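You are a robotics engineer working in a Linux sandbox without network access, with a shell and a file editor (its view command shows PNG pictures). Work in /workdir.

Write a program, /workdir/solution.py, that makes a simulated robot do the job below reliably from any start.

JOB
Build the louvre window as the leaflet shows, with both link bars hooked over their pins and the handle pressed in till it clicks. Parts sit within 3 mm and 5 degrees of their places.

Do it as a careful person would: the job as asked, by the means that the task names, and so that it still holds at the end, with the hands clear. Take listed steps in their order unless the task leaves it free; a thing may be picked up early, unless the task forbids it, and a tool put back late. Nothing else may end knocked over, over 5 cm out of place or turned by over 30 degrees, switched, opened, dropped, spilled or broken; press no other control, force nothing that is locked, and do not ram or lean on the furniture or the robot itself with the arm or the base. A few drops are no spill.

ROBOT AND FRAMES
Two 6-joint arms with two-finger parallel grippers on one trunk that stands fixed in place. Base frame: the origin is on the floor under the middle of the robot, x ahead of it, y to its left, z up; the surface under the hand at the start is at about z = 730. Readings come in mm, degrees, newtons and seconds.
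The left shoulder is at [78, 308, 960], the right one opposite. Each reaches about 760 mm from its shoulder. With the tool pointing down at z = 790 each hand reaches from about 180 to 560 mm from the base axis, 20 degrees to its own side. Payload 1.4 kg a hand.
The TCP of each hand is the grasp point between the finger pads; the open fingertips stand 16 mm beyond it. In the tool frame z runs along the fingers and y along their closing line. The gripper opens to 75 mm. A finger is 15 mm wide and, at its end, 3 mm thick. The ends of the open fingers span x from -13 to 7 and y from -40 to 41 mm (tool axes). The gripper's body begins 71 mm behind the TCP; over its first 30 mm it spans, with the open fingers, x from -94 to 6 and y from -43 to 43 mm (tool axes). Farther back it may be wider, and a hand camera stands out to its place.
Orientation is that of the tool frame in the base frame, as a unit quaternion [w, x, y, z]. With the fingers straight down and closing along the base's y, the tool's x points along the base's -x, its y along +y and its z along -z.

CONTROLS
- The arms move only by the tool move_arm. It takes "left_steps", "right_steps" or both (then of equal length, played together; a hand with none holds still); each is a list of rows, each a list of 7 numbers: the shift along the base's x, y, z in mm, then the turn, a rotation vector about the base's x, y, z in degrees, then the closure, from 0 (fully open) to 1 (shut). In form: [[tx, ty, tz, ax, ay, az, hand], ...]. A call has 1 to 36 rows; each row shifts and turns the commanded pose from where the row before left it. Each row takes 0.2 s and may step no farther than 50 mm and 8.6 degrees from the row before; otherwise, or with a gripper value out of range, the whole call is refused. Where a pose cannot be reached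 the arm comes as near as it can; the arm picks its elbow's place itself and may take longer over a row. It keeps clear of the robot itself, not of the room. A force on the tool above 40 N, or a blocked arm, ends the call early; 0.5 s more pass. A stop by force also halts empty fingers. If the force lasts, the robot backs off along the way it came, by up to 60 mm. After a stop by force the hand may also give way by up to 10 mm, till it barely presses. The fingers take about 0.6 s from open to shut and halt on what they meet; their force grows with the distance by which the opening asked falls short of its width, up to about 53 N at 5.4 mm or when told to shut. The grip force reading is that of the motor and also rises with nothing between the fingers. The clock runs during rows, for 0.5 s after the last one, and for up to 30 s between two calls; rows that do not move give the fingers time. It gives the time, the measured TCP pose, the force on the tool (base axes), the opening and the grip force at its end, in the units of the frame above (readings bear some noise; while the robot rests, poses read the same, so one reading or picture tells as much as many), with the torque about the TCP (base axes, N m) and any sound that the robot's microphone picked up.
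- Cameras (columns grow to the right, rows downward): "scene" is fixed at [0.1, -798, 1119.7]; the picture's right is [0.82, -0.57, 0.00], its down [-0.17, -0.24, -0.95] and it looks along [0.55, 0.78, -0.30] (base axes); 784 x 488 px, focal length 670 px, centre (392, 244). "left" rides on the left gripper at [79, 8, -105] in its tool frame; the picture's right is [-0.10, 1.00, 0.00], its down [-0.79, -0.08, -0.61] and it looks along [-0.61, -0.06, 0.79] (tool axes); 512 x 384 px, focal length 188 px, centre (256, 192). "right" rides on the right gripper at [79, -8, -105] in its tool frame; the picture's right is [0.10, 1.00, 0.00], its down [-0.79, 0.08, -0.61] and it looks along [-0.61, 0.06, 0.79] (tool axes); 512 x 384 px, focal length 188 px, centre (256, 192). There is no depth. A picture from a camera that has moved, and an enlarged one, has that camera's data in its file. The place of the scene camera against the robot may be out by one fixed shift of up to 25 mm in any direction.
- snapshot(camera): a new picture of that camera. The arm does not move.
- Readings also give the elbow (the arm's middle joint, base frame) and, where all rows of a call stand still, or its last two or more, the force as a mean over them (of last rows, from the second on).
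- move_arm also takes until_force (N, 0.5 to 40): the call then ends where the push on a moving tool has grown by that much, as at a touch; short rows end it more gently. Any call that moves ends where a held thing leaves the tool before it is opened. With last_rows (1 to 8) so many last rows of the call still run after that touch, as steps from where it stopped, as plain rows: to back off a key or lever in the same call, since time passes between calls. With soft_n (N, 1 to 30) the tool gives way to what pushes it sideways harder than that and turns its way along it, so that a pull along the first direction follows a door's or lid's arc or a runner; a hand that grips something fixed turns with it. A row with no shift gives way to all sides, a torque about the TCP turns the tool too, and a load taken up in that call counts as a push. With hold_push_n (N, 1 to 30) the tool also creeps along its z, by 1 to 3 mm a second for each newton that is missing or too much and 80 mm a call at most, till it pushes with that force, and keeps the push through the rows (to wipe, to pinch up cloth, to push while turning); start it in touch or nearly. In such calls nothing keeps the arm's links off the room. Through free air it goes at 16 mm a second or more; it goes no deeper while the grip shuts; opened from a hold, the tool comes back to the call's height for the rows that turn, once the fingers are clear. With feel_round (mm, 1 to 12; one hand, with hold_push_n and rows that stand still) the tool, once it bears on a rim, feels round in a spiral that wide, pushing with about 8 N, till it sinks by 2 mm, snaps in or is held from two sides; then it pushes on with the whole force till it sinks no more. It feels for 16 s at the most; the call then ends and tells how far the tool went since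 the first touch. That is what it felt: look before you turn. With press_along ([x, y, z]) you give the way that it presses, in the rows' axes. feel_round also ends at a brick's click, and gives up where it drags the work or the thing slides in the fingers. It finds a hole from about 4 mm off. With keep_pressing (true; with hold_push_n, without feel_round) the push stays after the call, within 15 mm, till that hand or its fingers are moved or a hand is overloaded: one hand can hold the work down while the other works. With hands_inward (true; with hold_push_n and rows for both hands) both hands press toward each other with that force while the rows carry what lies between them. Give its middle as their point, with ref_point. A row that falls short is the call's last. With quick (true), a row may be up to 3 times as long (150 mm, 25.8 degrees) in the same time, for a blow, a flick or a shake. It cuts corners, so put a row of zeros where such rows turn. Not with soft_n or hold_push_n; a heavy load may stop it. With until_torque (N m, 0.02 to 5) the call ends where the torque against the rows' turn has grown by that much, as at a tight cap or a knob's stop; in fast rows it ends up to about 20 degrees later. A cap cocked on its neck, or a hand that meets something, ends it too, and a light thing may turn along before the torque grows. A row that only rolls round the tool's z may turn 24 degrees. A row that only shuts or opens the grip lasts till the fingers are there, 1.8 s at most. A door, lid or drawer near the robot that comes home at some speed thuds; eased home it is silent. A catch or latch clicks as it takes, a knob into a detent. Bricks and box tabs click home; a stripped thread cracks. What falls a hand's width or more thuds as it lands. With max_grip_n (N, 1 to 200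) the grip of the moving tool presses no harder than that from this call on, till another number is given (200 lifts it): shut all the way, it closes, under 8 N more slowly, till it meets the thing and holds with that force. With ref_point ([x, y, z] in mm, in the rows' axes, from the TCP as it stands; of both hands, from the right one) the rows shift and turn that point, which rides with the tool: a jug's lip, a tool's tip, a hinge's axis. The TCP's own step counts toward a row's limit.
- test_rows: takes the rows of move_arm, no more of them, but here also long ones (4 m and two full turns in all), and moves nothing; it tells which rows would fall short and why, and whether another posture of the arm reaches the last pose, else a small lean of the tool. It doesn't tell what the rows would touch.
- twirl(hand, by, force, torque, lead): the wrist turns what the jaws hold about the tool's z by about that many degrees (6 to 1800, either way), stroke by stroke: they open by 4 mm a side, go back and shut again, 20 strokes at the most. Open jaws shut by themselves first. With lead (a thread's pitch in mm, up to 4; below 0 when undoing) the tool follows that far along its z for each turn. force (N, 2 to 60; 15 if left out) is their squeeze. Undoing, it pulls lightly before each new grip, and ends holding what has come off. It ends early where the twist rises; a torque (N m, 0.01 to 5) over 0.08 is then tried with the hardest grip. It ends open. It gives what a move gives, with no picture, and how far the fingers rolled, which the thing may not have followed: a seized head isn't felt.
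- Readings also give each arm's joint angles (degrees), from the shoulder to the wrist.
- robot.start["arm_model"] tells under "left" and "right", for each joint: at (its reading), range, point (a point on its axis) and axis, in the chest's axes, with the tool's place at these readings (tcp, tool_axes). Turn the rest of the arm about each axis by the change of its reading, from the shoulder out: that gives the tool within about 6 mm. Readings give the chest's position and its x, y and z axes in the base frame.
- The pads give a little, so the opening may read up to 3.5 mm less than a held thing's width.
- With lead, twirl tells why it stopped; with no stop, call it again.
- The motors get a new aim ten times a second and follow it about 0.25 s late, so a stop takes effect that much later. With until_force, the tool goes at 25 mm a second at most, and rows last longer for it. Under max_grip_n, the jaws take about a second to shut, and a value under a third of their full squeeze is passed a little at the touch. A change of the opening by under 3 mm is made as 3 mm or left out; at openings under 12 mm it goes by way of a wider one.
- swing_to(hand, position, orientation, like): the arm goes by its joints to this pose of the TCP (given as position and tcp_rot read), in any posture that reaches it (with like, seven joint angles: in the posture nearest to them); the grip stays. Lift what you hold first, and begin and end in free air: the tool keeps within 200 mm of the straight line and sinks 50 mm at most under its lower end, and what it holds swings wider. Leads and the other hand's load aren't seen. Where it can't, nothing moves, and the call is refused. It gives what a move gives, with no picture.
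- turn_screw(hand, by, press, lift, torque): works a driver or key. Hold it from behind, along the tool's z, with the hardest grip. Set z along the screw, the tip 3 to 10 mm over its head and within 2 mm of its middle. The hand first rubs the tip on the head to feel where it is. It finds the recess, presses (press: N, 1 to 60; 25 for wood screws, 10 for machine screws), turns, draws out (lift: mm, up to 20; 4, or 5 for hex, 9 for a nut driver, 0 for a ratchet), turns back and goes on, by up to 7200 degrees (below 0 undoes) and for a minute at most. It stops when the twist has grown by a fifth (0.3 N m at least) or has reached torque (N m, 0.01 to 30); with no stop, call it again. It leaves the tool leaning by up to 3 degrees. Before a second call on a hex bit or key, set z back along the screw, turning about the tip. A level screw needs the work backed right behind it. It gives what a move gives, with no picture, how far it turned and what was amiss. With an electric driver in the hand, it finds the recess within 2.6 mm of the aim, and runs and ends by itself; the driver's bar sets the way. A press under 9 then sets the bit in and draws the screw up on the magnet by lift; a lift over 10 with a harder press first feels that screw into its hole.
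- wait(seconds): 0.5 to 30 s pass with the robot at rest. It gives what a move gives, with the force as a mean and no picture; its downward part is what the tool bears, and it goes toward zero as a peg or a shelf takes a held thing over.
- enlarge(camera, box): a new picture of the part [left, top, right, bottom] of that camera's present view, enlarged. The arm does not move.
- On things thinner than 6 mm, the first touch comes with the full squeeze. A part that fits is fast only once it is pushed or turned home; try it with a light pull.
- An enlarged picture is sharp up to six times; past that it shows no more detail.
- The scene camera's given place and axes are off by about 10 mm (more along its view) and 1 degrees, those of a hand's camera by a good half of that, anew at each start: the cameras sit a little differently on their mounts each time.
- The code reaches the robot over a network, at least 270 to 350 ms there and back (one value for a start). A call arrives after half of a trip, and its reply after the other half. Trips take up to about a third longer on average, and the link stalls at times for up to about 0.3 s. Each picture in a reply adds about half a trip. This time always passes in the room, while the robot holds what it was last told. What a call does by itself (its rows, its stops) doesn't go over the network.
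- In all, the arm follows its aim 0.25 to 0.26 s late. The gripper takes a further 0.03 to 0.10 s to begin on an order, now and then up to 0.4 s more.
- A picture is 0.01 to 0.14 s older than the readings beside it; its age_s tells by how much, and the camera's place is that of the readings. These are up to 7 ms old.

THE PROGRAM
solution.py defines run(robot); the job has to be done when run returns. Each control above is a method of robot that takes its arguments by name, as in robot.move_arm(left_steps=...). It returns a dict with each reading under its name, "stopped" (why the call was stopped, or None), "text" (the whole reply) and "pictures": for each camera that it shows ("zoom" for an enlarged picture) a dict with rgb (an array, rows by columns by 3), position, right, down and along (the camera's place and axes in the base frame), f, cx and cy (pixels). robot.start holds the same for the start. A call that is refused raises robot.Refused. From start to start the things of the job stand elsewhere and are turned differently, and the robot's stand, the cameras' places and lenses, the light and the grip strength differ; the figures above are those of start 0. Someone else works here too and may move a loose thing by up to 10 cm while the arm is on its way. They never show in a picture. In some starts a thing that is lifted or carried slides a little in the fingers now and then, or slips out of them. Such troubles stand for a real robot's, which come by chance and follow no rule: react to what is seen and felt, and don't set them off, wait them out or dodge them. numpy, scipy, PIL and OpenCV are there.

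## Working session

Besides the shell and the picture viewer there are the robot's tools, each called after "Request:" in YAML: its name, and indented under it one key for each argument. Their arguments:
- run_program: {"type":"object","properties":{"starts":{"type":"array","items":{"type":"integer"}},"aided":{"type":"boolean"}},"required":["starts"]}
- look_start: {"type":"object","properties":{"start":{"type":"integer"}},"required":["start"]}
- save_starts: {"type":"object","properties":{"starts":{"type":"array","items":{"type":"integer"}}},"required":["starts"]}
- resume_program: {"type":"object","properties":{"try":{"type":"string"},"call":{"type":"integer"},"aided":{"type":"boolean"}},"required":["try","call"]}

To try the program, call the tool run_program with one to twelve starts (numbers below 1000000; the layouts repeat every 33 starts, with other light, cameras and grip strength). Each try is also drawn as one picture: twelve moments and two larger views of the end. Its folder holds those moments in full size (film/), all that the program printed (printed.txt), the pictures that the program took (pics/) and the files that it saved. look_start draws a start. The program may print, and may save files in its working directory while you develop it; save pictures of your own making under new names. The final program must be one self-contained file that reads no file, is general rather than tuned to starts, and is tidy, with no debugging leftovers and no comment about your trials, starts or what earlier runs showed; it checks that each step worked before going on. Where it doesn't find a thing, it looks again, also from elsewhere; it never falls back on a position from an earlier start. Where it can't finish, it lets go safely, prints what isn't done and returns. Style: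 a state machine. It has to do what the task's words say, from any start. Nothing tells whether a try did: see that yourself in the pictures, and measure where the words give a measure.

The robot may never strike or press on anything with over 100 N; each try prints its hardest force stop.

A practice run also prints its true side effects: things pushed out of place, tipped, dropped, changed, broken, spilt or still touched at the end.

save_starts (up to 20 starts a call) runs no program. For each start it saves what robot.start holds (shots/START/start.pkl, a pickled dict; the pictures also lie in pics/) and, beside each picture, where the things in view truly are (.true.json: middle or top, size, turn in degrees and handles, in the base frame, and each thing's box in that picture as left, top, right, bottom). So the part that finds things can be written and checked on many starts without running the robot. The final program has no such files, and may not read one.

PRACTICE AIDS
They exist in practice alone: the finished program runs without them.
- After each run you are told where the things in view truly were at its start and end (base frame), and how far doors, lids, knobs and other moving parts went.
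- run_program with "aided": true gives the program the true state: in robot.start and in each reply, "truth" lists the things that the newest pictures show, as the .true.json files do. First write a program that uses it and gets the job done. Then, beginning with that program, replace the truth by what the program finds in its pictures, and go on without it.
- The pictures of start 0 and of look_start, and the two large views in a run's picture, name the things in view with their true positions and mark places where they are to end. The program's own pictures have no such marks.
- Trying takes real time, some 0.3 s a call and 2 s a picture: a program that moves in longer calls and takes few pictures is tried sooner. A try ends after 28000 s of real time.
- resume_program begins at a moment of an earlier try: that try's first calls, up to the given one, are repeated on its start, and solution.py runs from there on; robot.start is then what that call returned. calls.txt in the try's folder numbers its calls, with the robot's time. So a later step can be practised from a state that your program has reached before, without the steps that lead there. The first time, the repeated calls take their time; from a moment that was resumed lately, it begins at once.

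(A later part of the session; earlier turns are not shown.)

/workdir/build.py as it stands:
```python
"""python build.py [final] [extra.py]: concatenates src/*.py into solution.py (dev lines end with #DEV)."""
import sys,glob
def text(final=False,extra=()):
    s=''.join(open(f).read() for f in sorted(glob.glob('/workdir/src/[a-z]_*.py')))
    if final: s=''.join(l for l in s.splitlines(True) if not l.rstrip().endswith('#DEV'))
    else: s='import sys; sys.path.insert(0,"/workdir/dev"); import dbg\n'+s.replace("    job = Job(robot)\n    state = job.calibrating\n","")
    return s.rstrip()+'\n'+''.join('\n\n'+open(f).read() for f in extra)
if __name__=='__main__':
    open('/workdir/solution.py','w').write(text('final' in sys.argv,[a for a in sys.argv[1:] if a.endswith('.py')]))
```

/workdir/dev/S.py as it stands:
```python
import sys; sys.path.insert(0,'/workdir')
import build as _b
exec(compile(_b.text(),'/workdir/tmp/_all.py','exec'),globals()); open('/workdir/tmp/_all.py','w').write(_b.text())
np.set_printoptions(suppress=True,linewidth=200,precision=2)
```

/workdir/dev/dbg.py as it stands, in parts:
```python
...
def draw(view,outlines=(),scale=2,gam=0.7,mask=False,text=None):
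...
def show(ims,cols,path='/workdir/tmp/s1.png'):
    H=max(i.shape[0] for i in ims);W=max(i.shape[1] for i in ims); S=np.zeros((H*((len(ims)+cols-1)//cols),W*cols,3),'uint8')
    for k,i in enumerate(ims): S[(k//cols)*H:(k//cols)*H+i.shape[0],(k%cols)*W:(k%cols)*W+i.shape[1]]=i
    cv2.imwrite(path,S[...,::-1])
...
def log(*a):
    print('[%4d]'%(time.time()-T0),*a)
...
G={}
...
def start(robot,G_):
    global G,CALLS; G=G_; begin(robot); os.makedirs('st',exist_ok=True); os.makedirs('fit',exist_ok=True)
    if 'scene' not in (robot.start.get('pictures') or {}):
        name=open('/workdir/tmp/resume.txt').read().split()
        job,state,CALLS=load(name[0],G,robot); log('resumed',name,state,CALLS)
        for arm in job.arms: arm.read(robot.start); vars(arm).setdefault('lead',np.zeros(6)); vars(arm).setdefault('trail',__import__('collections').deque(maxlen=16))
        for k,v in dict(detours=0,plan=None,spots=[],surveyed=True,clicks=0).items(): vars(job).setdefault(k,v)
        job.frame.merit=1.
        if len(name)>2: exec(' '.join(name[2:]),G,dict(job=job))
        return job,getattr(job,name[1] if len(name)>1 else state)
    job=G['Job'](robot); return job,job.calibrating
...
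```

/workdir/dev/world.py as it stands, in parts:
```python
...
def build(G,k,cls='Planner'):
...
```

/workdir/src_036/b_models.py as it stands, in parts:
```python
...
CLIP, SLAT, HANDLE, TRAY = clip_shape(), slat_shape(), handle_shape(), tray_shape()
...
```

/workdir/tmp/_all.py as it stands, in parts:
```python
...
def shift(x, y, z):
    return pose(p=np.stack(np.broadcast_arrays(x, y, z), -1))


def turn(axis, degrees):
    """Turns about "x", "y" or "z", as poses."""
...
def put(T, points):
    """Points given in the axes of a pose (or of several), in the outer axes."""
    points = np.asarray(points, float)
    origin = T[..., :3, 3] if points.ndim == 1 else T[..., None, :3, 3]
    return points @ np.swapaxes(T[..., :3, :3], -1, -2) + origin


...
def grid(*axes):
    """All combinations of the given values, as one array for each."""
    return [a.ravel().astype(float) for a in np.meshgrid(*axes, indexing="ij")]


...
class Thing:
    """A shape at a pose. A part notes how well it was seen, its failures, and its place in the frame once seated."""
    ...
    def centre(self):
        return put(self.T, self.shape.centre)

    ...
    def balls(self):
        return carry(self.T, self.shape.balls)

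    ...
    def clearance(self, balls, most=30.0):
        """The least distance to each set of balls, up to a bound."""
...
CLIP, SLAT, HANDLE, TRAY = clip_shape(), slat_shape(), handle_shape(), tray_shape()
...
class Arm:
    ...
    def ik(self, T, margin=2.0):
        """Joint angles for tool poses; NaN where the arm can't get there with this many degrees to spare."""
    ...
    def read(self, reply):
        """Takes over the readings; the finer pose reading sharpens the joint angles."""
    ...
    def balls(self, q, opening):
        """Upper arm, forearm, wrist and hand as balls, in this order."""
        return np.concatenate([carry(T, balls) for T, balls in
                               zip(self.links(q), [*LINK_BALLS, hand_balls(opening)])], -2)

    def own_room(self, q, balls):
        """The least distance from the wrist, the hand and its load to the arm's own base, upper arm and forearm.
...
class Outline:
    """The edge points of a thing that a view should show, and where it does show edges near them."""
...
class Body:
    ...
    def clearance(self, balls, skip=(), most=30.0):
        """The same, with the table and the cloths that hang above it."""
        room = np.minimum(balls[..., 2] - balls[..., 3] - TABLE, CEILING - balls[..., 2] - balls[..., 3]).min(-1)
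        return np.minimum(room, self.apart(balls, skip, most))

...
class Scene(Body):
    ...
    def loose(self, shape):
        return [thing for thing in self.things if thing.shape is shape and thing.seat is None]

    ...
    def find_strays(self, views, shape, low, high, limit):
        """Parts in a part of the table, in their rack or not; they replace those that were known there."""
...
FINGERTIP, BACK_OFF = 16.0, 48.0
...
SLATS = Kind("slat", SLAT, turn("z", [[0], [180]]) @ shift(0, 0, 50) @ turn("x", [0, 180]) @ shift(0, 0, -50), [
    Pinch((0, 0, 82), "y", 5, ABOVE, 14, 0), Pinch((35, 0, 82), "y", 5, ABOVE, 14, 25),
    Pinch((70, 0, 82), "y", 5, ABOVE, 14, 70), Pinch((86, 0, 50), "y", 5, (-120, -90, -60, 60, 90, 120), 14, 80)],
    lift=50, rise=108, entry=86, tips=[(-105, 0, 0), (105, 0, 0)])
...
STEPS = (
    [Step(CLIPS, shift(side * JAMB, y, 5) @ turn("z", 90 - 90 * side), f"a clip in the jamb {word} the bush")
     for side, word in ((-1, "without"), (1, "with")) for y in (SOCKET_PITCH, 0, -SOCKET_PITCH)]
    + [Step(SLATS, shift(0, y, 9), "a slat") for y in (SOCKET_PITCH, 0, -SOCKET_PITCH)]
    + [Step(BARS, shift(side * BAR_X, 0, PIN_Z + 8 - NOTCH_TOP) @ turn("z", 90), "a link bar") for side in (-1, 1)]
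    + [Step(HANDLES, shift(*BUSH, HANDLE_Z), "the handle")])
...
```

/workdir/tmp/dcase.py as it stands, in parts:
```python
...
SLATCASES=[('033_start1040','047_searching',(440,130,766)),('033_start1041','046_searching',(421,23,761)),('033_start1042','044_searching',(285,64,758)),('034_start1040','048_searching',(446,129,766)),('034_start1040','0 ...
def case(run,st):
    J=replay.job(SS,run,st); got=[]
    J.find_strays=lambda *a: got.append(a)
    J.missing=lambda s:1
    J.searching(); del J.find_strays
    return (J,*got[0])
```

```bash
cd /workdir; python build.py; sed -n '/^def slat_shape/,/^$/p' src/b_models.py; sed -n '/^def bar_shape/,/^$/p' src/b_models.py; grep -n "FALLEN_BAR\|^BAR" src/b_models.py; cat > tmp/d5.py <<'E'
sys_=__import__('sys'); sys_.path.insert(0,'tmp')
from dcase import *
ims=[]
for run,st,c in SLATCASES:
    J,views,shape,low,high,limit=case(run,st); t=time.time()
    q=dbg.log; dbg.log=lambda *a:0
    J.find_strays(views,shape,low,high,3); dbg.log=q
    new=[f for f in J.loose(SLAT) if abs(f.T[2,1])>0.1]
    print('##',run,st,c,[(f.centre.round(),f.T[2,:3].round(2),round(float(f.merit),2)) for f in new],'%.1f'%(time.time()-t),flush=True)
    ims+= [dbg.draw(v,[Outline(v,f) for f in new],0.75) for v in views]
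dbg.show(ims,6)
E
python tmp/d5.py 2>&1 | grep "##"
```

```text
def slat_shape():
    """Origin in the middle of the lower edge, x along it."""
    x, z = grid(np.linspace(-101, 101, 25), np.linspace(4, 96, 12))
    return Shape([block((-105.5, 105.5), (-2.5, 2.5), (0, 100))], 6, balls=np.c_[x, 0 * x, z, 0 * x + 4],
                 colour="green", spots=block(np.linspace(-100, 100, 9), [0], (30, 65, 99)), load=2.5)

def bar_shape(colour, heights):
    """Origin in the middle of the notched edge, x along it; it shows a colour at these heights."""
    stops = np.array([-111.2, -SOCKET_PITCH, 0, SOCKET_PITCH, 111.2])
    teeth = [np.vstack([block((a + 3.2, b - 3.2), (-2, 2), (4.5, NOTCH_TOP)), block((a + 6, b - 6), (-1, 1), [0])])
             for a, b in zip(stops[:-1], stops[1:])]
    balls = np.vstack([beads((-105, 0, z), (105, 0, z), 3.5, 7) for z in (3.5, 12, 20.5)])
    back, whole = block((-108, 108), (-2, 2), (NOTCH_TOP, 24)), block((-108, 108), (-2, 2), (0, 24))
    return Shape([back, *teeth], 4, boxes=[whole], balls=balls, colour=colour,
                 spots=block(np.linspace(-105, 105, 22 // len(heights)), [0], heights), load=0.5)

98:BAR, FALLEN_BAR = bar_shape("gleaming", [24]), bar_shape("grey", (7, 18))
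## 033_start1040 047_searching (440, 130, 766) [] 9.5
## 033_start1041 046_searching (421, 23, 761) [(array([421.,  25., 760.]), array([-0.19,  0.97, -0.18]), 0.87)] 12.0
## 033_start1042 044_searching (285, 64, 758) [(array([287.,  65., 758.]), array([-0.22,  0.97, -0.02]), 0.86)] 13.7
## 034_start1040 048_searching (446, 129, 766) [] 9.6
## 034_start1040 060_searching (446, 129, 766) [(array([548., -34., 788.]), array([-0.16,  0.88,  0.45]), 0.45)] 5.7
## 034_start1041 044_searching (498, 272, 803) [(array([498., 267., 794.]), array([-0.01,  0.8 ,  0.6 ]), 0.5)] 13.3
## 034_start1041 064_searching (499, 298, 767) [(array([499., 302., 766.]), array([-0.,  1.,  0.]), 0.86), (array([521., 299., 735.]), array([ 0.04,  1.  , -0.06]), 0.58)] 14.6
## 034_start1042 044_searching (286, 61, 757) [(array([290.,  63., 758.]), array([-0.23,  0.97,  0.  ]), 0.8)] 12.7
## 034_start1042 056_searching (286, 61, 757) [(array([289.,  61., 758.]), array([0.23, 0.97, 0.01]), 0.82)] 13.2
```

View /workdir/tmp/s1.png

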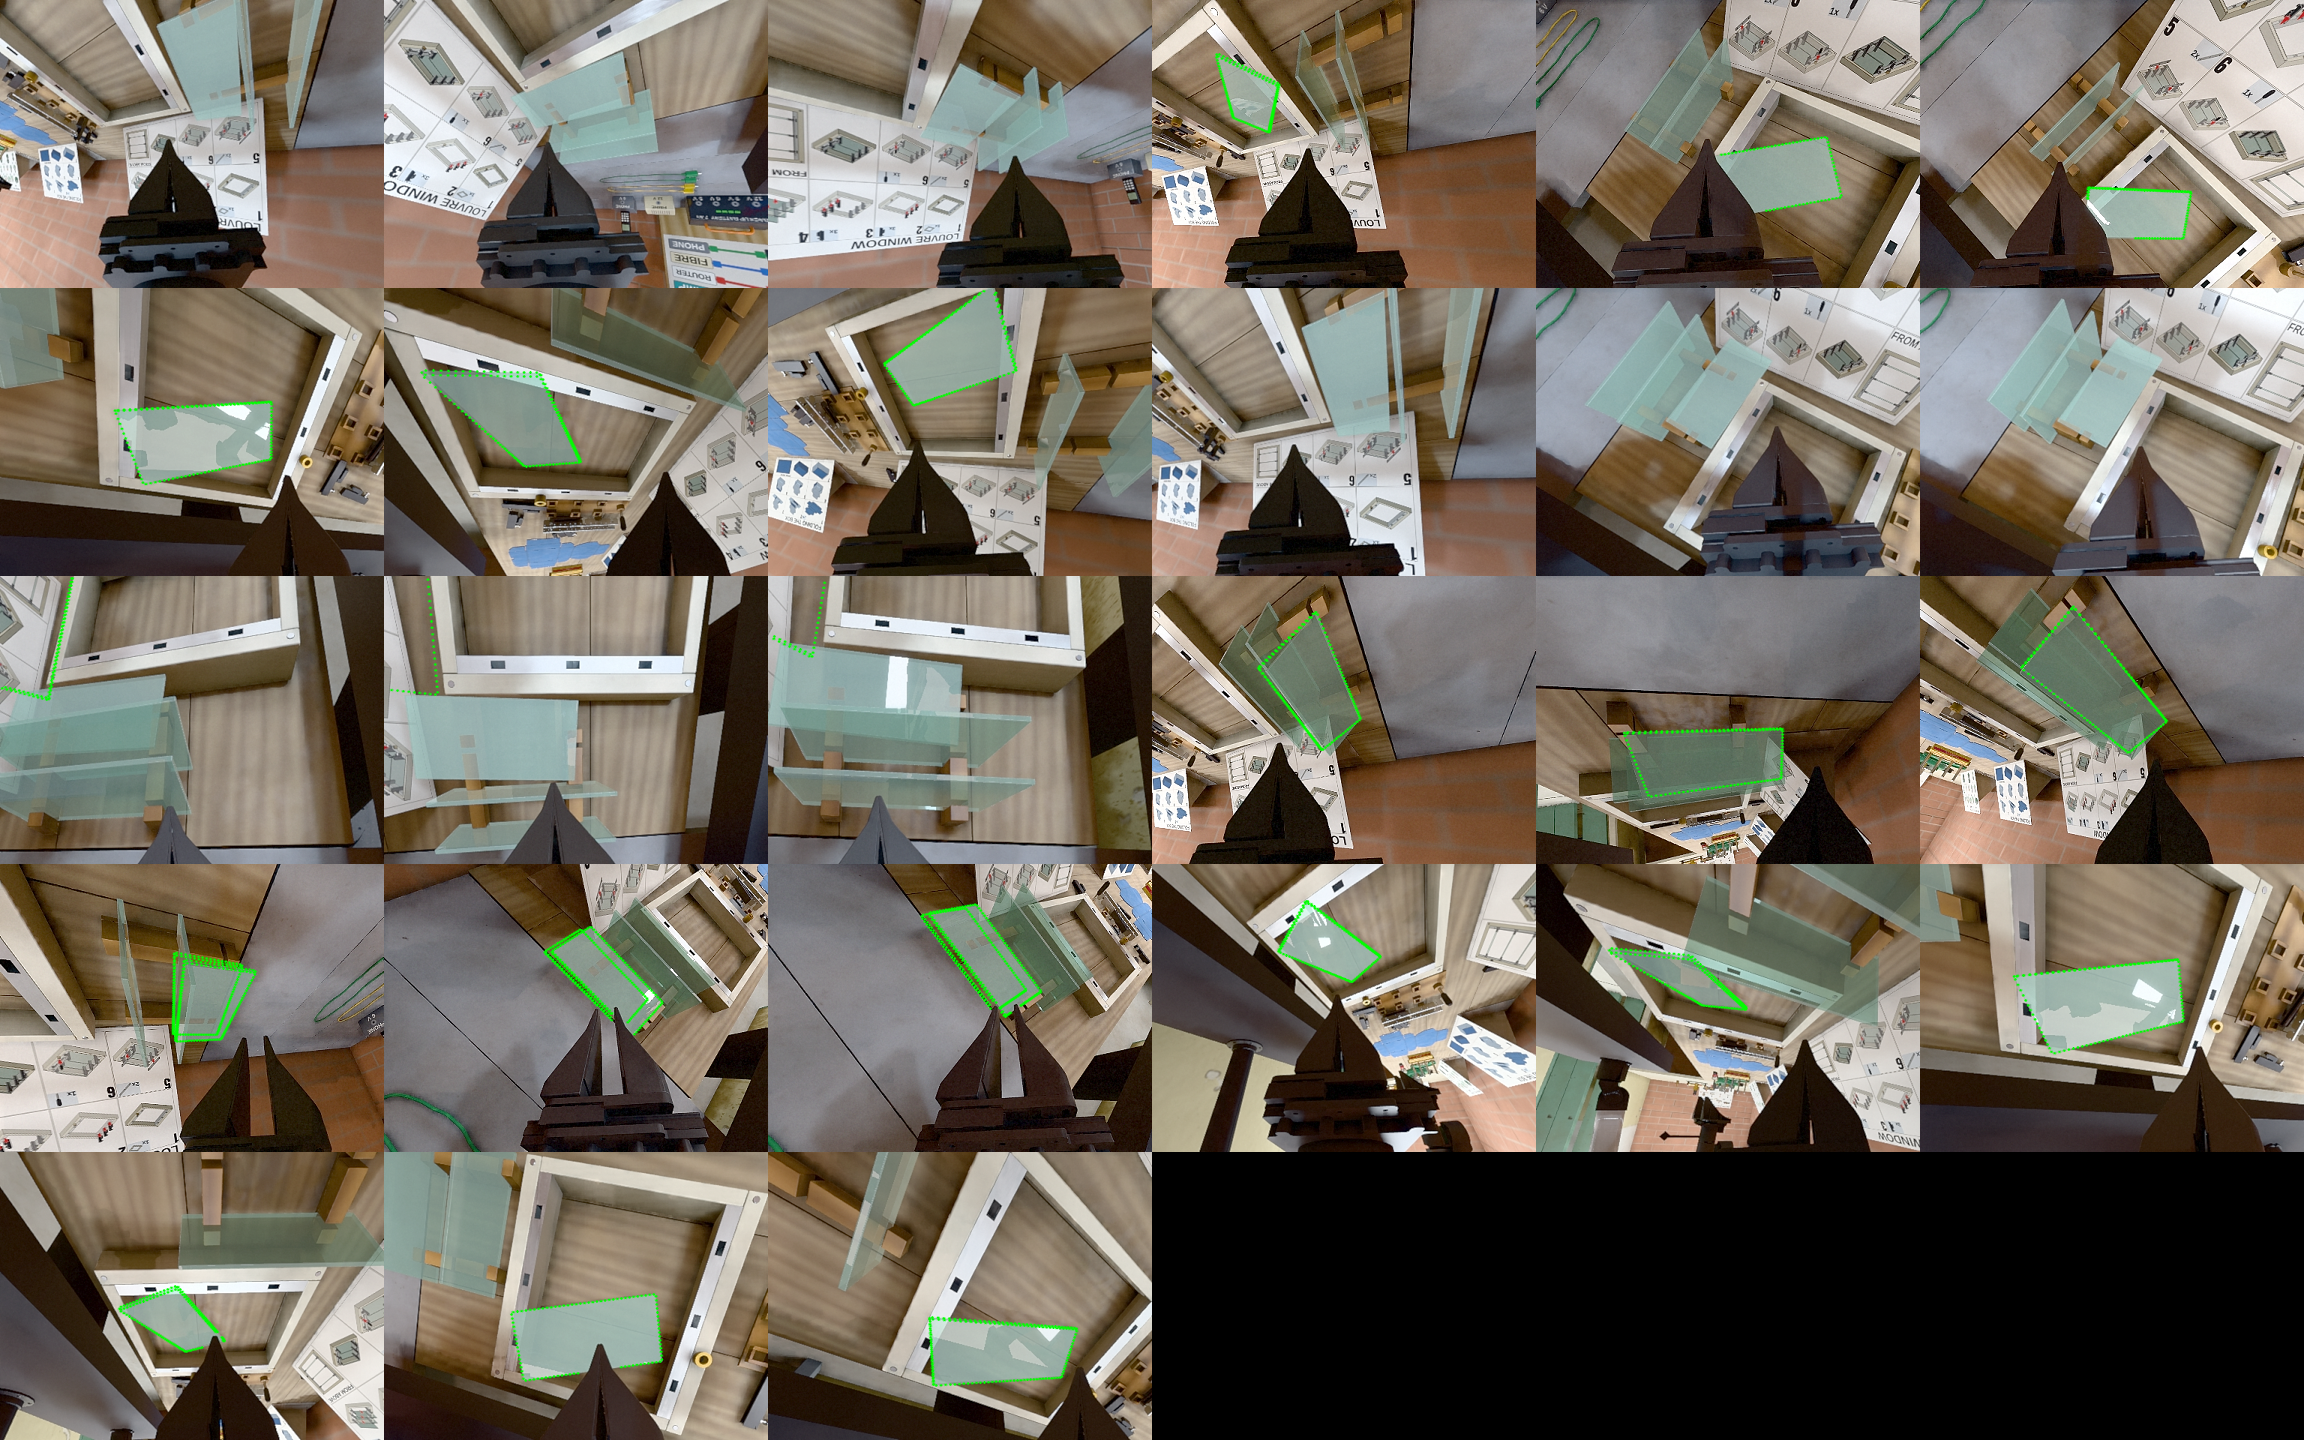

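```bash
cd /workdir; cat dev/world.py | head -70; grep -n "def hand_balls" -A32 src/c_arm.py; grep -n "PLATFORM_CORNER =" src/*.py; grep -n "def own_room" -A14 src/c_arm.py
```

```text
"""Builds a Planner with true things for a layout (offline)."""
import json,glob,numpy as np
from mock import Mock
def truth(k):
    out={}
    for kk in (k,k+33,k+66):
        for f in glob.glob(f'/workdir/shots/{kk}/pics/*.true.json'):
            for t in json.load(open(f))['things']: out[t['name'],tuple(t['centre'])]=t
    return list(out.values())
def build(G,k,cls='Planner'):
    globals().update({n:v for n,v in G.items() if n not in('truth','build')})
    S=G[cls](Mock(G,k)); T=truth(k); S.things.remove(S.unknown)
    get=lambda n:[t for t in T if t['name']==n]
    f=get('louvre frame')[0]; S.frame=Thing(FRAME,shift(*f['centre'][:2],TABLE)@turn('z',f['yaw'])); S.things.append(S.frame)
    if get('louvre handle'): X,Y=np.array(get('louvre handle')[0]['centre'][:2])+[-92,557]
    else: X,Y=max(get('glass slat'),key=lambda t:t['centre'][1])['centre'][:2]
    def add(sh,P): t=Thing(sh,P); t.merit=1; S.things.append(t); return t
    for y in (0,55,110): add(SLAT,shift(X,Y-y,736)); add(RACKS[SLAT],shift(X,Y-y,730))
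    for y in (647,687): add(BAR,shift(X,Y-y,736)); add(RACKS[BAR],shift(X,Y-y,730))
    S.tray=add(TRAY,shift(X,Y-557,730)); add(HANDLE,shift(X+92,Y-557,736))
    for t in T:
        if 'leaflet' in t['name'] and t['centre'][1]<400: add(LEAFLET,shift(*t['centre'][:2],TABLE)@turn('z',t['yaw']+90)@shift(-88,0,0))
    for c in get('slat clip'):
        lying=c['tilt']>45
        P=shift(*c['centre'])@turn('z',c['yaw'])@(turn('y',-6.5)@turn('x',90) if lying else np.eye(4))@shift(*-CLIP.centre)
        t=add(CLIP,P); t.tilt=c['tilt']
    return S
44:def hand_balls(opening):
45-    """The gripper and its camera as balls in the tool's axes, for one opening or several."""
46-    finger = FINGER_BALLS + np.multiply.outer(opening, [[0, 0.5, 0, 0]])
47-    palm = np.broadcast_to(PALM_BALLS, np.shape(opening) + PALM_BALLS.shape)
48-    return np.concatenate([finger, finger * [1, -1, 1, 1], palm], -2)
49-
50-
51-def camera_pose(picture):
52-    axes = np.array([picture["right"], picture["down"], picture["along"]]).T
53-    return pose(Rotation.from_matrix(axes).as_matrix(), picture["position"])
54-
55-
56-class Arm:
57-    """One arm: its kinematics, the errors of its readings, and what it holds.
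58-
59-    Plans are made in true joint angles; the motors' readings differ from those by an offset and a sag.
60-    The errors are: six joint offsets, the sag of two wrist joints, five for the base and six for the camera.
61-    """
62-
63-    def __init__(self, side, start):
64-        self.side, self.sign = side, 1 if side == "right" else -1
65-        self.drawn_base = shift(60, -300 * self.sign, start["chest position"][2])
66-        self.errors = np.zeros(19)
67-        self.held, self.closure, self.trail = None, 0.0, collections.deque(maxlen=16)
68-        self.read(start)
69-        self.aim, self.lead = self.motors.copy(), np.zeros(6)
70-        self.lens = start["pictures"][side]
71-        self.drawn_mount = inv(self.fk(self.motors, self.drawn_base)) @ camera_pose(self.lens)
72-
73-    def base(self, errors=None):
74-        return nudge(self.drawn_base, (self.errors if errors is None else errors)[..., 8:13] @ np.eye(5, 6))
75-
76-    def links(self, q, base=None):
src/c_arm.py:9:PLATFORM_CORNER = np.array([169.0, 425.0, 861.0])
175:    def own_room(self, q, balls):
176-        """The least distance from the wrist, the hand and its load to the arm's own base, upper arm and forearm.
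177-
178-        The robot also keeps the hand off its platform, going by the motors' readings.
179-        """
180-        upper, fore = (T[..., None, :3, 3] for T in self.links(q)[:2])
181-        palm = put(self.fk(q - self.deflection(q), self.drawn_base), PALM_BALLS[:, :3])
182-        room = ((np.abs(palm) - PLATFORM_CORNER).max(-1) - PALM_BALLS[:, 3]).min(-1)
183-        balls = balls[..., len(LINK_BALLS[0]) + len(LINK_BALLS[1]):, :]
184-        for a, b in ((self.base()[:3, 3] - 100 * UP, upper), (upper, fore)):
185-            share = np.clip(np.sum((balls[..., :3] - a) * unit(b - a), -1) / norm(b - a), 0, 1)
186-            distances = norm(balls[..., :3] - a - share[..., None] * (b - a)) - balls[..., 3]
187-            room = np.minimum(room, distances.min(-1) - 51)
188-        return room
189-
```

```bash
cd /workdir; for r in runs/030_* runs/031_*; do echo -n "$(basename $r): "; grep "STATE lining_up" $r/out.txt | awk '$NF>=6 && $NF<=10 {printf "%s:%s ", $NF, $(NF-2)}'; echo; done; sed -n 1,43p src/c_arm.py
```

```text
030_start61: 6:380 6:388 7:420 8:456 9:499 10:538 
030_start63: 6:301 7:336 8:365 9:400 10:441 
030_start71: 6:311 7:343 8:372 9:404 10:443 
030_start77: 6:330 7:372 8:401 9:431 10:470 
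031_start109: 6:295 7:326 8:365 9:396 10:425 
031_start112: 6:304 7:336 8:367 9:396 10:429 
031_start114: 6:314 7:355 8:387 9:442 10:470 
031_start125: 6:348 7:383 8:414 9:445 10:477 
031_start148: 6:300 7:333 8:360 9:399 10:434 
031_start58: 6:333 7:364 8:394 9:443 10:478 
031_start93: 6:280 7:310 8:343 9:375 10:431 
031_start98: 6:414 7:448 8:484 9:517 10:548 
# ---------------------------------------------------------------- the arms

UPPER_ARM, FOREARM, WRIST, ELBOW_BEND = 264.0, 252.24, 73.9, 13.76
WRIST_TO_TCP = np.array([44.0, 0.0, 166.3])
JOINT_LOW = np.array([-144, -84, 6, -84, 6, -114.0])
JOINT_HIGH = np.array([169, 114, 171, 84, 174, 114.0])
STIFFNESS = np.array([80, 80, 80, 10, 10, 10.0])
FULL_OPENING, SHUT = 75.0, 1.5
PLATFORM_CORNER = np.array([169.0, 425.0, 861.0])
FINGER_Z = (-50, -42, -32, -26, -13, -6, 16)
FINGER_BACK = (-100, -80, -55, -48, -33, -27, -7)
FINGER_THICKNESS = (24, 20, 15, 12, 8.5, 7, 3)
LINK_BALLS = (beads((0, 0, 60), (0, 0, UPPER_ARM), 42),
              beads((0, 0, 0), (0, 0, FOREARM - 40), 46),
              np.vstack([beads((0, 0, 0), (0, 0, WRIST), 38), beads((-25, 0, WRIST), (-70, 0, WRIST), 37)]))
PALM_BALLS = np.vstack([beads((-44, 0, -100), (-44, 0, -170), 32), beads((0, 0, -125), (70, 0, -125), 8)]
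                       + [beads((-84, y, -68), (-10, y, -68), 20) for y in (-24, 0, 24)]
                       + [(88, y, -122, 19) for y in (-8, 8)])


def finger_balls():
    """Balls that fill the finger on the tool's +y side, with its pad at y = 0."""
    rows, z = [], 14.3
    while z > FINGER_Z[0]:
        r = np.interp(z, FINGER_Z, FINGER_THICKNESS) / 2
        rows.append(beads((6.5 - r, r, z), (np.interp(z, FINGER_Z, FINGER_BACK) + 1.3 * r, r, z), r + 0.3, 2 * r))
        z -= 1.9 * r
    rib = beads((3, 0, -8), (3, 0, -64), 4.5, 8)
    rib[:, 1] = np.interp(rib[:, 2], FINGER_Z, FINGER_THICKNESS) - 3
    return np.vstack([*rows, rib, beads((-4, 12, -58), (-88, 12, -58), 13, 21)])


def fingertips(opening):
    """The ends of both fingers, in the tool's axes."""
    tip = np.vstack([block((-4.5, 5.5), (0, 2.5), [15.1]), block((-17, 6.5), (0, 4.8), [0])]) + [0, opening / 2, 0]
    shape = Shape([tip, tip * [1, -1, 1]], 1)
    shape.weight[shape.points[:, 2] < 1] = 0
    return shape


FINGER_BALLS = finger_balls()
```

```bash
cd /workdir; python - <<'E'
s=open('dev/dbg.py').read()
s=s.replace("name=open('/workdir/tmp/resume.txt').read().split()","name=(G.get('_RESUME') or open('/workdir/tmp/resume.txt').read()).split()")
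open('dev/dbg.py','w').write(s)
E
cat > tmp/drop2.py <<'E'
import os
_RESUME, _share, PATIENCE, _until = eval(open('/workdir/tmp/drops2.txt').read())[int(os.getcwd().split('start')[-1].split('_')[0])]
_RESUME = '/workdir/runs/' + _RESUME
_Job = Job


class Job(_Job):
    dropped = False

    def noting(self):
        state = super().noting()
        if 12 - len(self.steps) >= _until:
            dbg.log('TEST DONE')
            return None
        return state

    def send(self, aims, rest=0):
        arm = self.holder
        if _share and not self.dropped and arm in aims and len(aims[arm]) > 4:
            self.dropped = True
            n = min(len(aims[arm]), int(len(aims[arm]) * _share) + 1)
            call = self.call

            def loose(method, **a):
                for row in a[arm.side + '_steps'][-2:]:
                    row[6] = 1 - (arm.opening + 14) / 75
                return call(method, **a)
            self.call = loose
            _Job.send(self, {arm: aims[arm][:n]})
            del self.call
            dbg.log('DROP at', arm.held.centre)
            self.call('move_arm', **{arm.side + '_steps': [[0.0] * 6 + [1.0]] * 4})
            return False
        return _Job.send(self, aims, rest)
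E
cat > tmp/drops2.txt <<'E'
{109:('031_start109/st/365_lining_up.pkl',0.95,1,9),
 112:('031_start112/st/336_lining_up.pkl',0.6,1,9),
 148:('031_start148/st/300_lining_up.pkl',0.75,1,9),
 93:('031_start93/st/343_lining_up.pkl',0.45,1,9),
}
E
python build.py tmp/drop2.py; ls runs/031_start109/st | grep lining | tr '\n' ' '
```

```text
059_lining_up.pkl 097_lining_up.pkl 141_lining_up.pkl 176_lining_up.pkl 222_lining_up.pkl 258_lining_up.pkl 295_lining_up.pkl 326_lining_up.pkl 365_lining_up.pkl 396_lining_up.pkl 425_lining_up.pkl 455_lining_up.pkl 
```

Request:
resume_program:
  try: "031_start109"
  call: 365
  aided: true

```text
start 109: the program ran to its end; ended at 823 s after 3 calls; force stops 0; side effects: none; picture: runs/037_start109/film.png
truly, at the start (base frame, mm): louvre frame middle [360.0, -4.0, 761.0], turned -8.0 degrees; glass slat middle [412.0, 300.0, 786.0], turned 0.0 degrees; glass slat middle [412.0, 245.0, 786.0], turned 0.0 degrees; glass slat middle [412.0, 190.0, 786.0], turned 0.0 degrees; slat clip middle [269.0, -411.0, 738.0], turned 2.0 degrees; slat clip middle [477.0, -453.0, 738.0], turned 89.0 degrees; slat clip middle [555.0, -269.0, 738.0], turned 10.0 degrees; slat clip middle [620.0, -356.0, 738.0], turned 11.0 degrees; slat clip middle [259.0, -280.0, 738.0], turned 66.0 degrees; slat clip middle [457.0, -189.0, 778.0], turned 92.0 degrees; link bar middle [412.0, -347.0, 748.0], turned -90.0 degrees; link bar middle [412.0, -387.0, 748.0], turned -90.0 degrees; louvre handle middle [504.0, -257.0, 776.0], turned 90.0 degrees; blue mailer left inner wall middle [307.0, -545.0, 731.0], turned to 0.0 degrees (shut 90.0, open 0.0); blue mailer left front ear middle [224.0, -613.0, 731.0], turned to -0.0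 degrees (shut 90.0, open 0.0); blue mailer left wall top middle [307.0, -576.0, 731.0], turned to 0.0 degrees (shut 90.0, open 0.0)
truly, at the end (base frame, mm): louvre frame middle [360.0, -4.0, 761.0], turned -8.0 degrees; glass slat middle [382.0, -76.0, 790.0], turned 6.0 degrees; glass slat middle [372.0, 83.0, 789.0], turned -8.0 degrees; glass slat middle [361.0, -4.0, 789.0], turned -7.0 degrees; slat clip middle [266.0, 97.0, 780.0], turned 172.0 degrees; slat clip middle [255.0, 10.0, 780.0], turned 172.0 degrees; slat clip middle [478.0, 69.0, 780.0], turned -8.0 degrees; slat clip middle [243.0, -77.0, 780.0], turned 172.0 degrees; slat clip middle [466.0, -18.0, 780.0], turned -9.0 degrees; slat clip middle [455.0, -106.0, 780.0], turned -6.0 degrees; link bar middle [412.0, -347.0, 748.0], turned -90.0 degrees; link bar middle [412.0, -387.0, 748.0], turned -90.0 degrees; louvre handle middle [504.0, -257.0, 776.0], turned 90.0 degrees; blue mailer left inner wall middle [307.0, -545.0, 731.0], turned to 0.0 degrees (shut 90.0, open 0.0); blue mailer left wall top middle [307.0, -576.0, 731.0], turned to 0.0 degrees (shut 90.0, open 0.0); blue mailer left outer wall middle [307.0, -606.0, 731.0], turned to -0.0 degrees (shut 90.0, open 0.0)
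truly, parts that move: blue mailer left inner wall turns from 90 (shut) to 0 (open) degrees: 0 at the start, 0 to 0 on the way, 0 at the end; blue mailer left front ear turns from 90 (shut) to 0 (open) degrees: -0 at the start, -0 to -0 on the way, -0 at the end; blue mailer left wall top turns from 90 (shut) to 0 (open) degrees: 0 at the start, 0 to 0 on the way, 0 at the end; blue mailer left outer wall turns from 90 (shut) to 0 (open) degrees: -0 at the start, -0 to -0 on the way, -0 at the end; blue mailer left lid wing turns from 90 (shut) to 0 (open) degrees: 0 at the start, 0 to 0 on the way, 0 at the end; blue mailer left back ear turns from 90 (shut) to 0 (open) degrees: 0 at the start, 0 to 0 on the way, 0 at the end
```

```bash
cd /workdir; ls -d runs/037*; cat runs/037*/out.txt | grep -v " move " | cut -c1-200
```

```text
runs/037_start109
[1032] resumed ['/workdir/runs/031_start109/st/365_lining_up.pkl'] lining_up 365
[1032] STATE lining_up call 365 step 8
[1039] DROP at [355.5 -98.  904.1]
While lining up: the part has slipped out
[1041] SETBACK the part has slipped out
[1041] STATE recovering call 367 step 8
[1041] STATE giving_up call 367 step 8
[1041] STATE parking call 367 step 8
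Not done: a slat
Not done: a link bar
Not done: a link bar
Not done: the handle
```

```bash
cd /workdir
python build.py; cat > tmp/fe.py <<'E'
import sys,time,os; sys.path.insert(0,'dev')
from S import *; import S as SS, world
dbg.G=vars(SS); dbg.log=lambda *a:0
def scene(k,n):
    S=world.build(vars(SS),k,'Job'); S.frame.merit=1; S.surveyed=True
    X,Y=S.loose(SLAT)[0].T[:2,3]
    S.things=[t for t in S.things if t.shape not in (CLIP,SLAT)]
    for st in STEPS[:6+n]:
        t=Thing(st.kind.shape,S.frame.T@st.seat); t.seat=st.seat; S.things.append(t)
    S.steps=list(STEPS[6+n:]); return S,X,Y
def flat(c,yaw,roll=0,pitch=0): return shift(*c)@turn('z',yaw)@turn('y',pitch)@turn('x',90+roll)@shift(0,0,-50)
def poses(k,rng):
    for name in 'ACED':
        S,X,Y=scene(k,2 if name in 'AE' else 0); F=S.frame.T; fy=np.degrees(np.arctan2(F[1,0],F[0,0]))
        if name=='A': T=flat([X+rng.uniform(-30,30),Y-rng.uniform(0,110),767],rng.uniform(-15,15))
        if name=='C': T=flat(put(F,np.array([rng.uniform(-20,20),rng.choice([-44,44]),98.])),fy+rng.uniform(-15,15))
        if name=='E': T=F@flat([rng.uniform(-15,15),-38,107],rng.uniform(-10,10),10)
        if name=='D': T=flat([X+rng.uniform(-30,30),Y+70,735],rng.uniform(-25,25))
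        yield name,S,T
if __name__=='__main__':
  rng=np.random.default_rng(0)
  for k in map(int,sys.argv[1:]):
    for name,S,T in poses(k,rng):
        part=Thing(SLAT,T); out=[]
        for arm in S.arms:
            index,roll=grid(np.arange(len(SLATS.grasps)),np.arange(-48,49,8)); index=index.astype(int)
            tools=T@SLATS.grasps[index]@shift(0,0,-12)@shift(0,0,6)@turn('x',roll)@shift(0,0,-6)
            q=arm.ik(np.array([tools,tools@shift(0,0,-14),tools@shift(0,0,-BACK_OFF),shift(0,0,50)@tools]),margin=1)
            ok=np.flatnonzero(np.isfinite(q).all((0,2)))
            if len(ok):
                b=arm.balls(q[:3,ok],27.)
                ok=ok[(S.clearance(b).min(0)>0)&(arm.own_room(q[:3,ok],b).min(0)>0)]
            out.append({int(r):int((np.abs(roll[ok])==r).sum()) for r in np.unique(np.abs(roll[ok]))})
        print(k,name,part.centre.round(),out,flush=True)
E
python tmp/fe.py 0 4 10 13 22 26 27 30
```

```text
0 A [470. 320. 767.] [{24: 1, 32: 4, 40: 9, 48: 13}, {40: 2}]
0 C [371.  60. 828.] [{8: 1, 16: 1, 24: 7, 32: 22, 40: 33, 48: 38}, {24: 10, 32: 23, 40: 36, 48: 39}]
0 E [378.  38. 837.] [{8: 1, 16: 1, 24: 1, 32: 2, 40: 27, 48: 32}, {16: 1, 24: 2, 32: 8, 40: 28, 48: 32}]
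0 D [465. 420. 735.] [{}, {}]
4 A [381. 450. 767.] [{32: 2, 40: 6, 48: 13}, {}]
4 C [395. 162. 828.] [{8: 1, 16: 1, 24: 8, 32: 16, 40: 22, 48: 35}, {16: 1, 24: 16, 32: 23, 40: 28, 48: 31}]
4 E [312. 156. 837.] [{16: 2, 24: 1, 32: 2, 40: 2, 48: 10}, {24: 1, 32: 1, 40: 3, 48: 9}]
4 D [364. 520. 735.] [{}, {}]
10 A [407. 297. 767.] [{24: 1, 32: 4, 40: 17, 48: 32}, {40: 8, 48: 9}]
10 C [373.  39. 828.] [{8: 11, 16: 19, 24: 24, 32: 28, 40: 32, 48: 36}, {8: 2, 16: 7, 24: 12, 32: 27, 40: 31, 48: 31}]
10 E [351. -41. 837.] [{24: 11, 32: 13, 40: 15, 48: 14}, {16: 2, 24: 13, 32: 15, 40: 22, 48: 28}]
10 D [441. 370. 735.] [{}, {}]
13 A [371. 174. 767.] [{16: 2, 24: 2, 32: 2, 40: 8, 48: 10}, {}]
13 C [359. -35. 828.] [{8: 1, 16: 1, 24: 3, 32: 18, 40: 31, 48: 32}, {16: 1, 24: 1, 32: 11, 40: 31, 48: 36}]
13 E [277. -51. 837.] [{24: 1, 32: 1, 40: 3, 48: 8}, {32: 1, 40: 3, 48: 5}]
13 D [361. 320. 735.] [{}, {}]
22 A [388. 311. 767.] [{32: 2, 40: 12, 48: 28}, {40: 5, 48: 11}]
22 C [383.  22. 828.] [{16: 1, 24: 9, 32: 26, 40: 30, 48: 31}, {16: 1, 24: 12, 32: 30, 40: 32, 48: 36}]
22 E [301.  14. 837.] [{16: 1, 24: 1, 32: 3, 40: 4, 48: 7}, {32: 1, 40: 3, 48: 8}]
22 D [346. 420. 735.] [{}, {}]
26 A [487. 258. 767.] [{8: 1, 16: 2, 24: 3, 32: 6, 40: 10, 48: 15}, {40: 1, 48: 1}]
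26 C [520.  47. 828.] [{8: 6, 16: 11, 24: 17, 32: 33, 40: 34, 48: 33}, {8: 9, 16: 13, 24: 23, 32: 27, 40: 34, 48: 33}]
26 E [438.  53. 837.] [{16: 2, 24: 3, 32: 30, 40: 30, 48: 31}, {8: 1, 16: 1, 24: 6, 32: 27, 40: 29, 48: 34}]
26 D [491. 420. 735.] [{}, {}]
27 A [430. 425. 767.] [{}, {}]
27 C [354. 158. 828.] [{24: 2, 32: 9, 40: 17, 48: 32}, {16: 1, 24: 2, 32: 9, 40: 23, 48: 25}]
27 E [436. 168. 837.] [{8: 1, 16: 1, 24: 9, 32: 16, 40: 22, 48: 28}, {8: 1, 16: 1, 24: 9, 32: 12, 40: 14, 48: 15}]
27 D [422. 520. 735.] [{}, {}]
30 A [439. 410. 767.] [{48: 4}, {}]
30 C [350. 139. 828.] [{16: 1, 24: 1, 32: 8, 40: 18, 48: 27}, {16: 1, 24: 3, 32: 8, 40: 24, 48: 27}]
30 E [356. 145. 837.] [{16: 1, 24: 1, 32: 2, 40: 12, 48: 20}, {24: 1, 32: 3, 40: 14, 48: 28}]
30 D [412. 520. 735.] [{}, {}]
```

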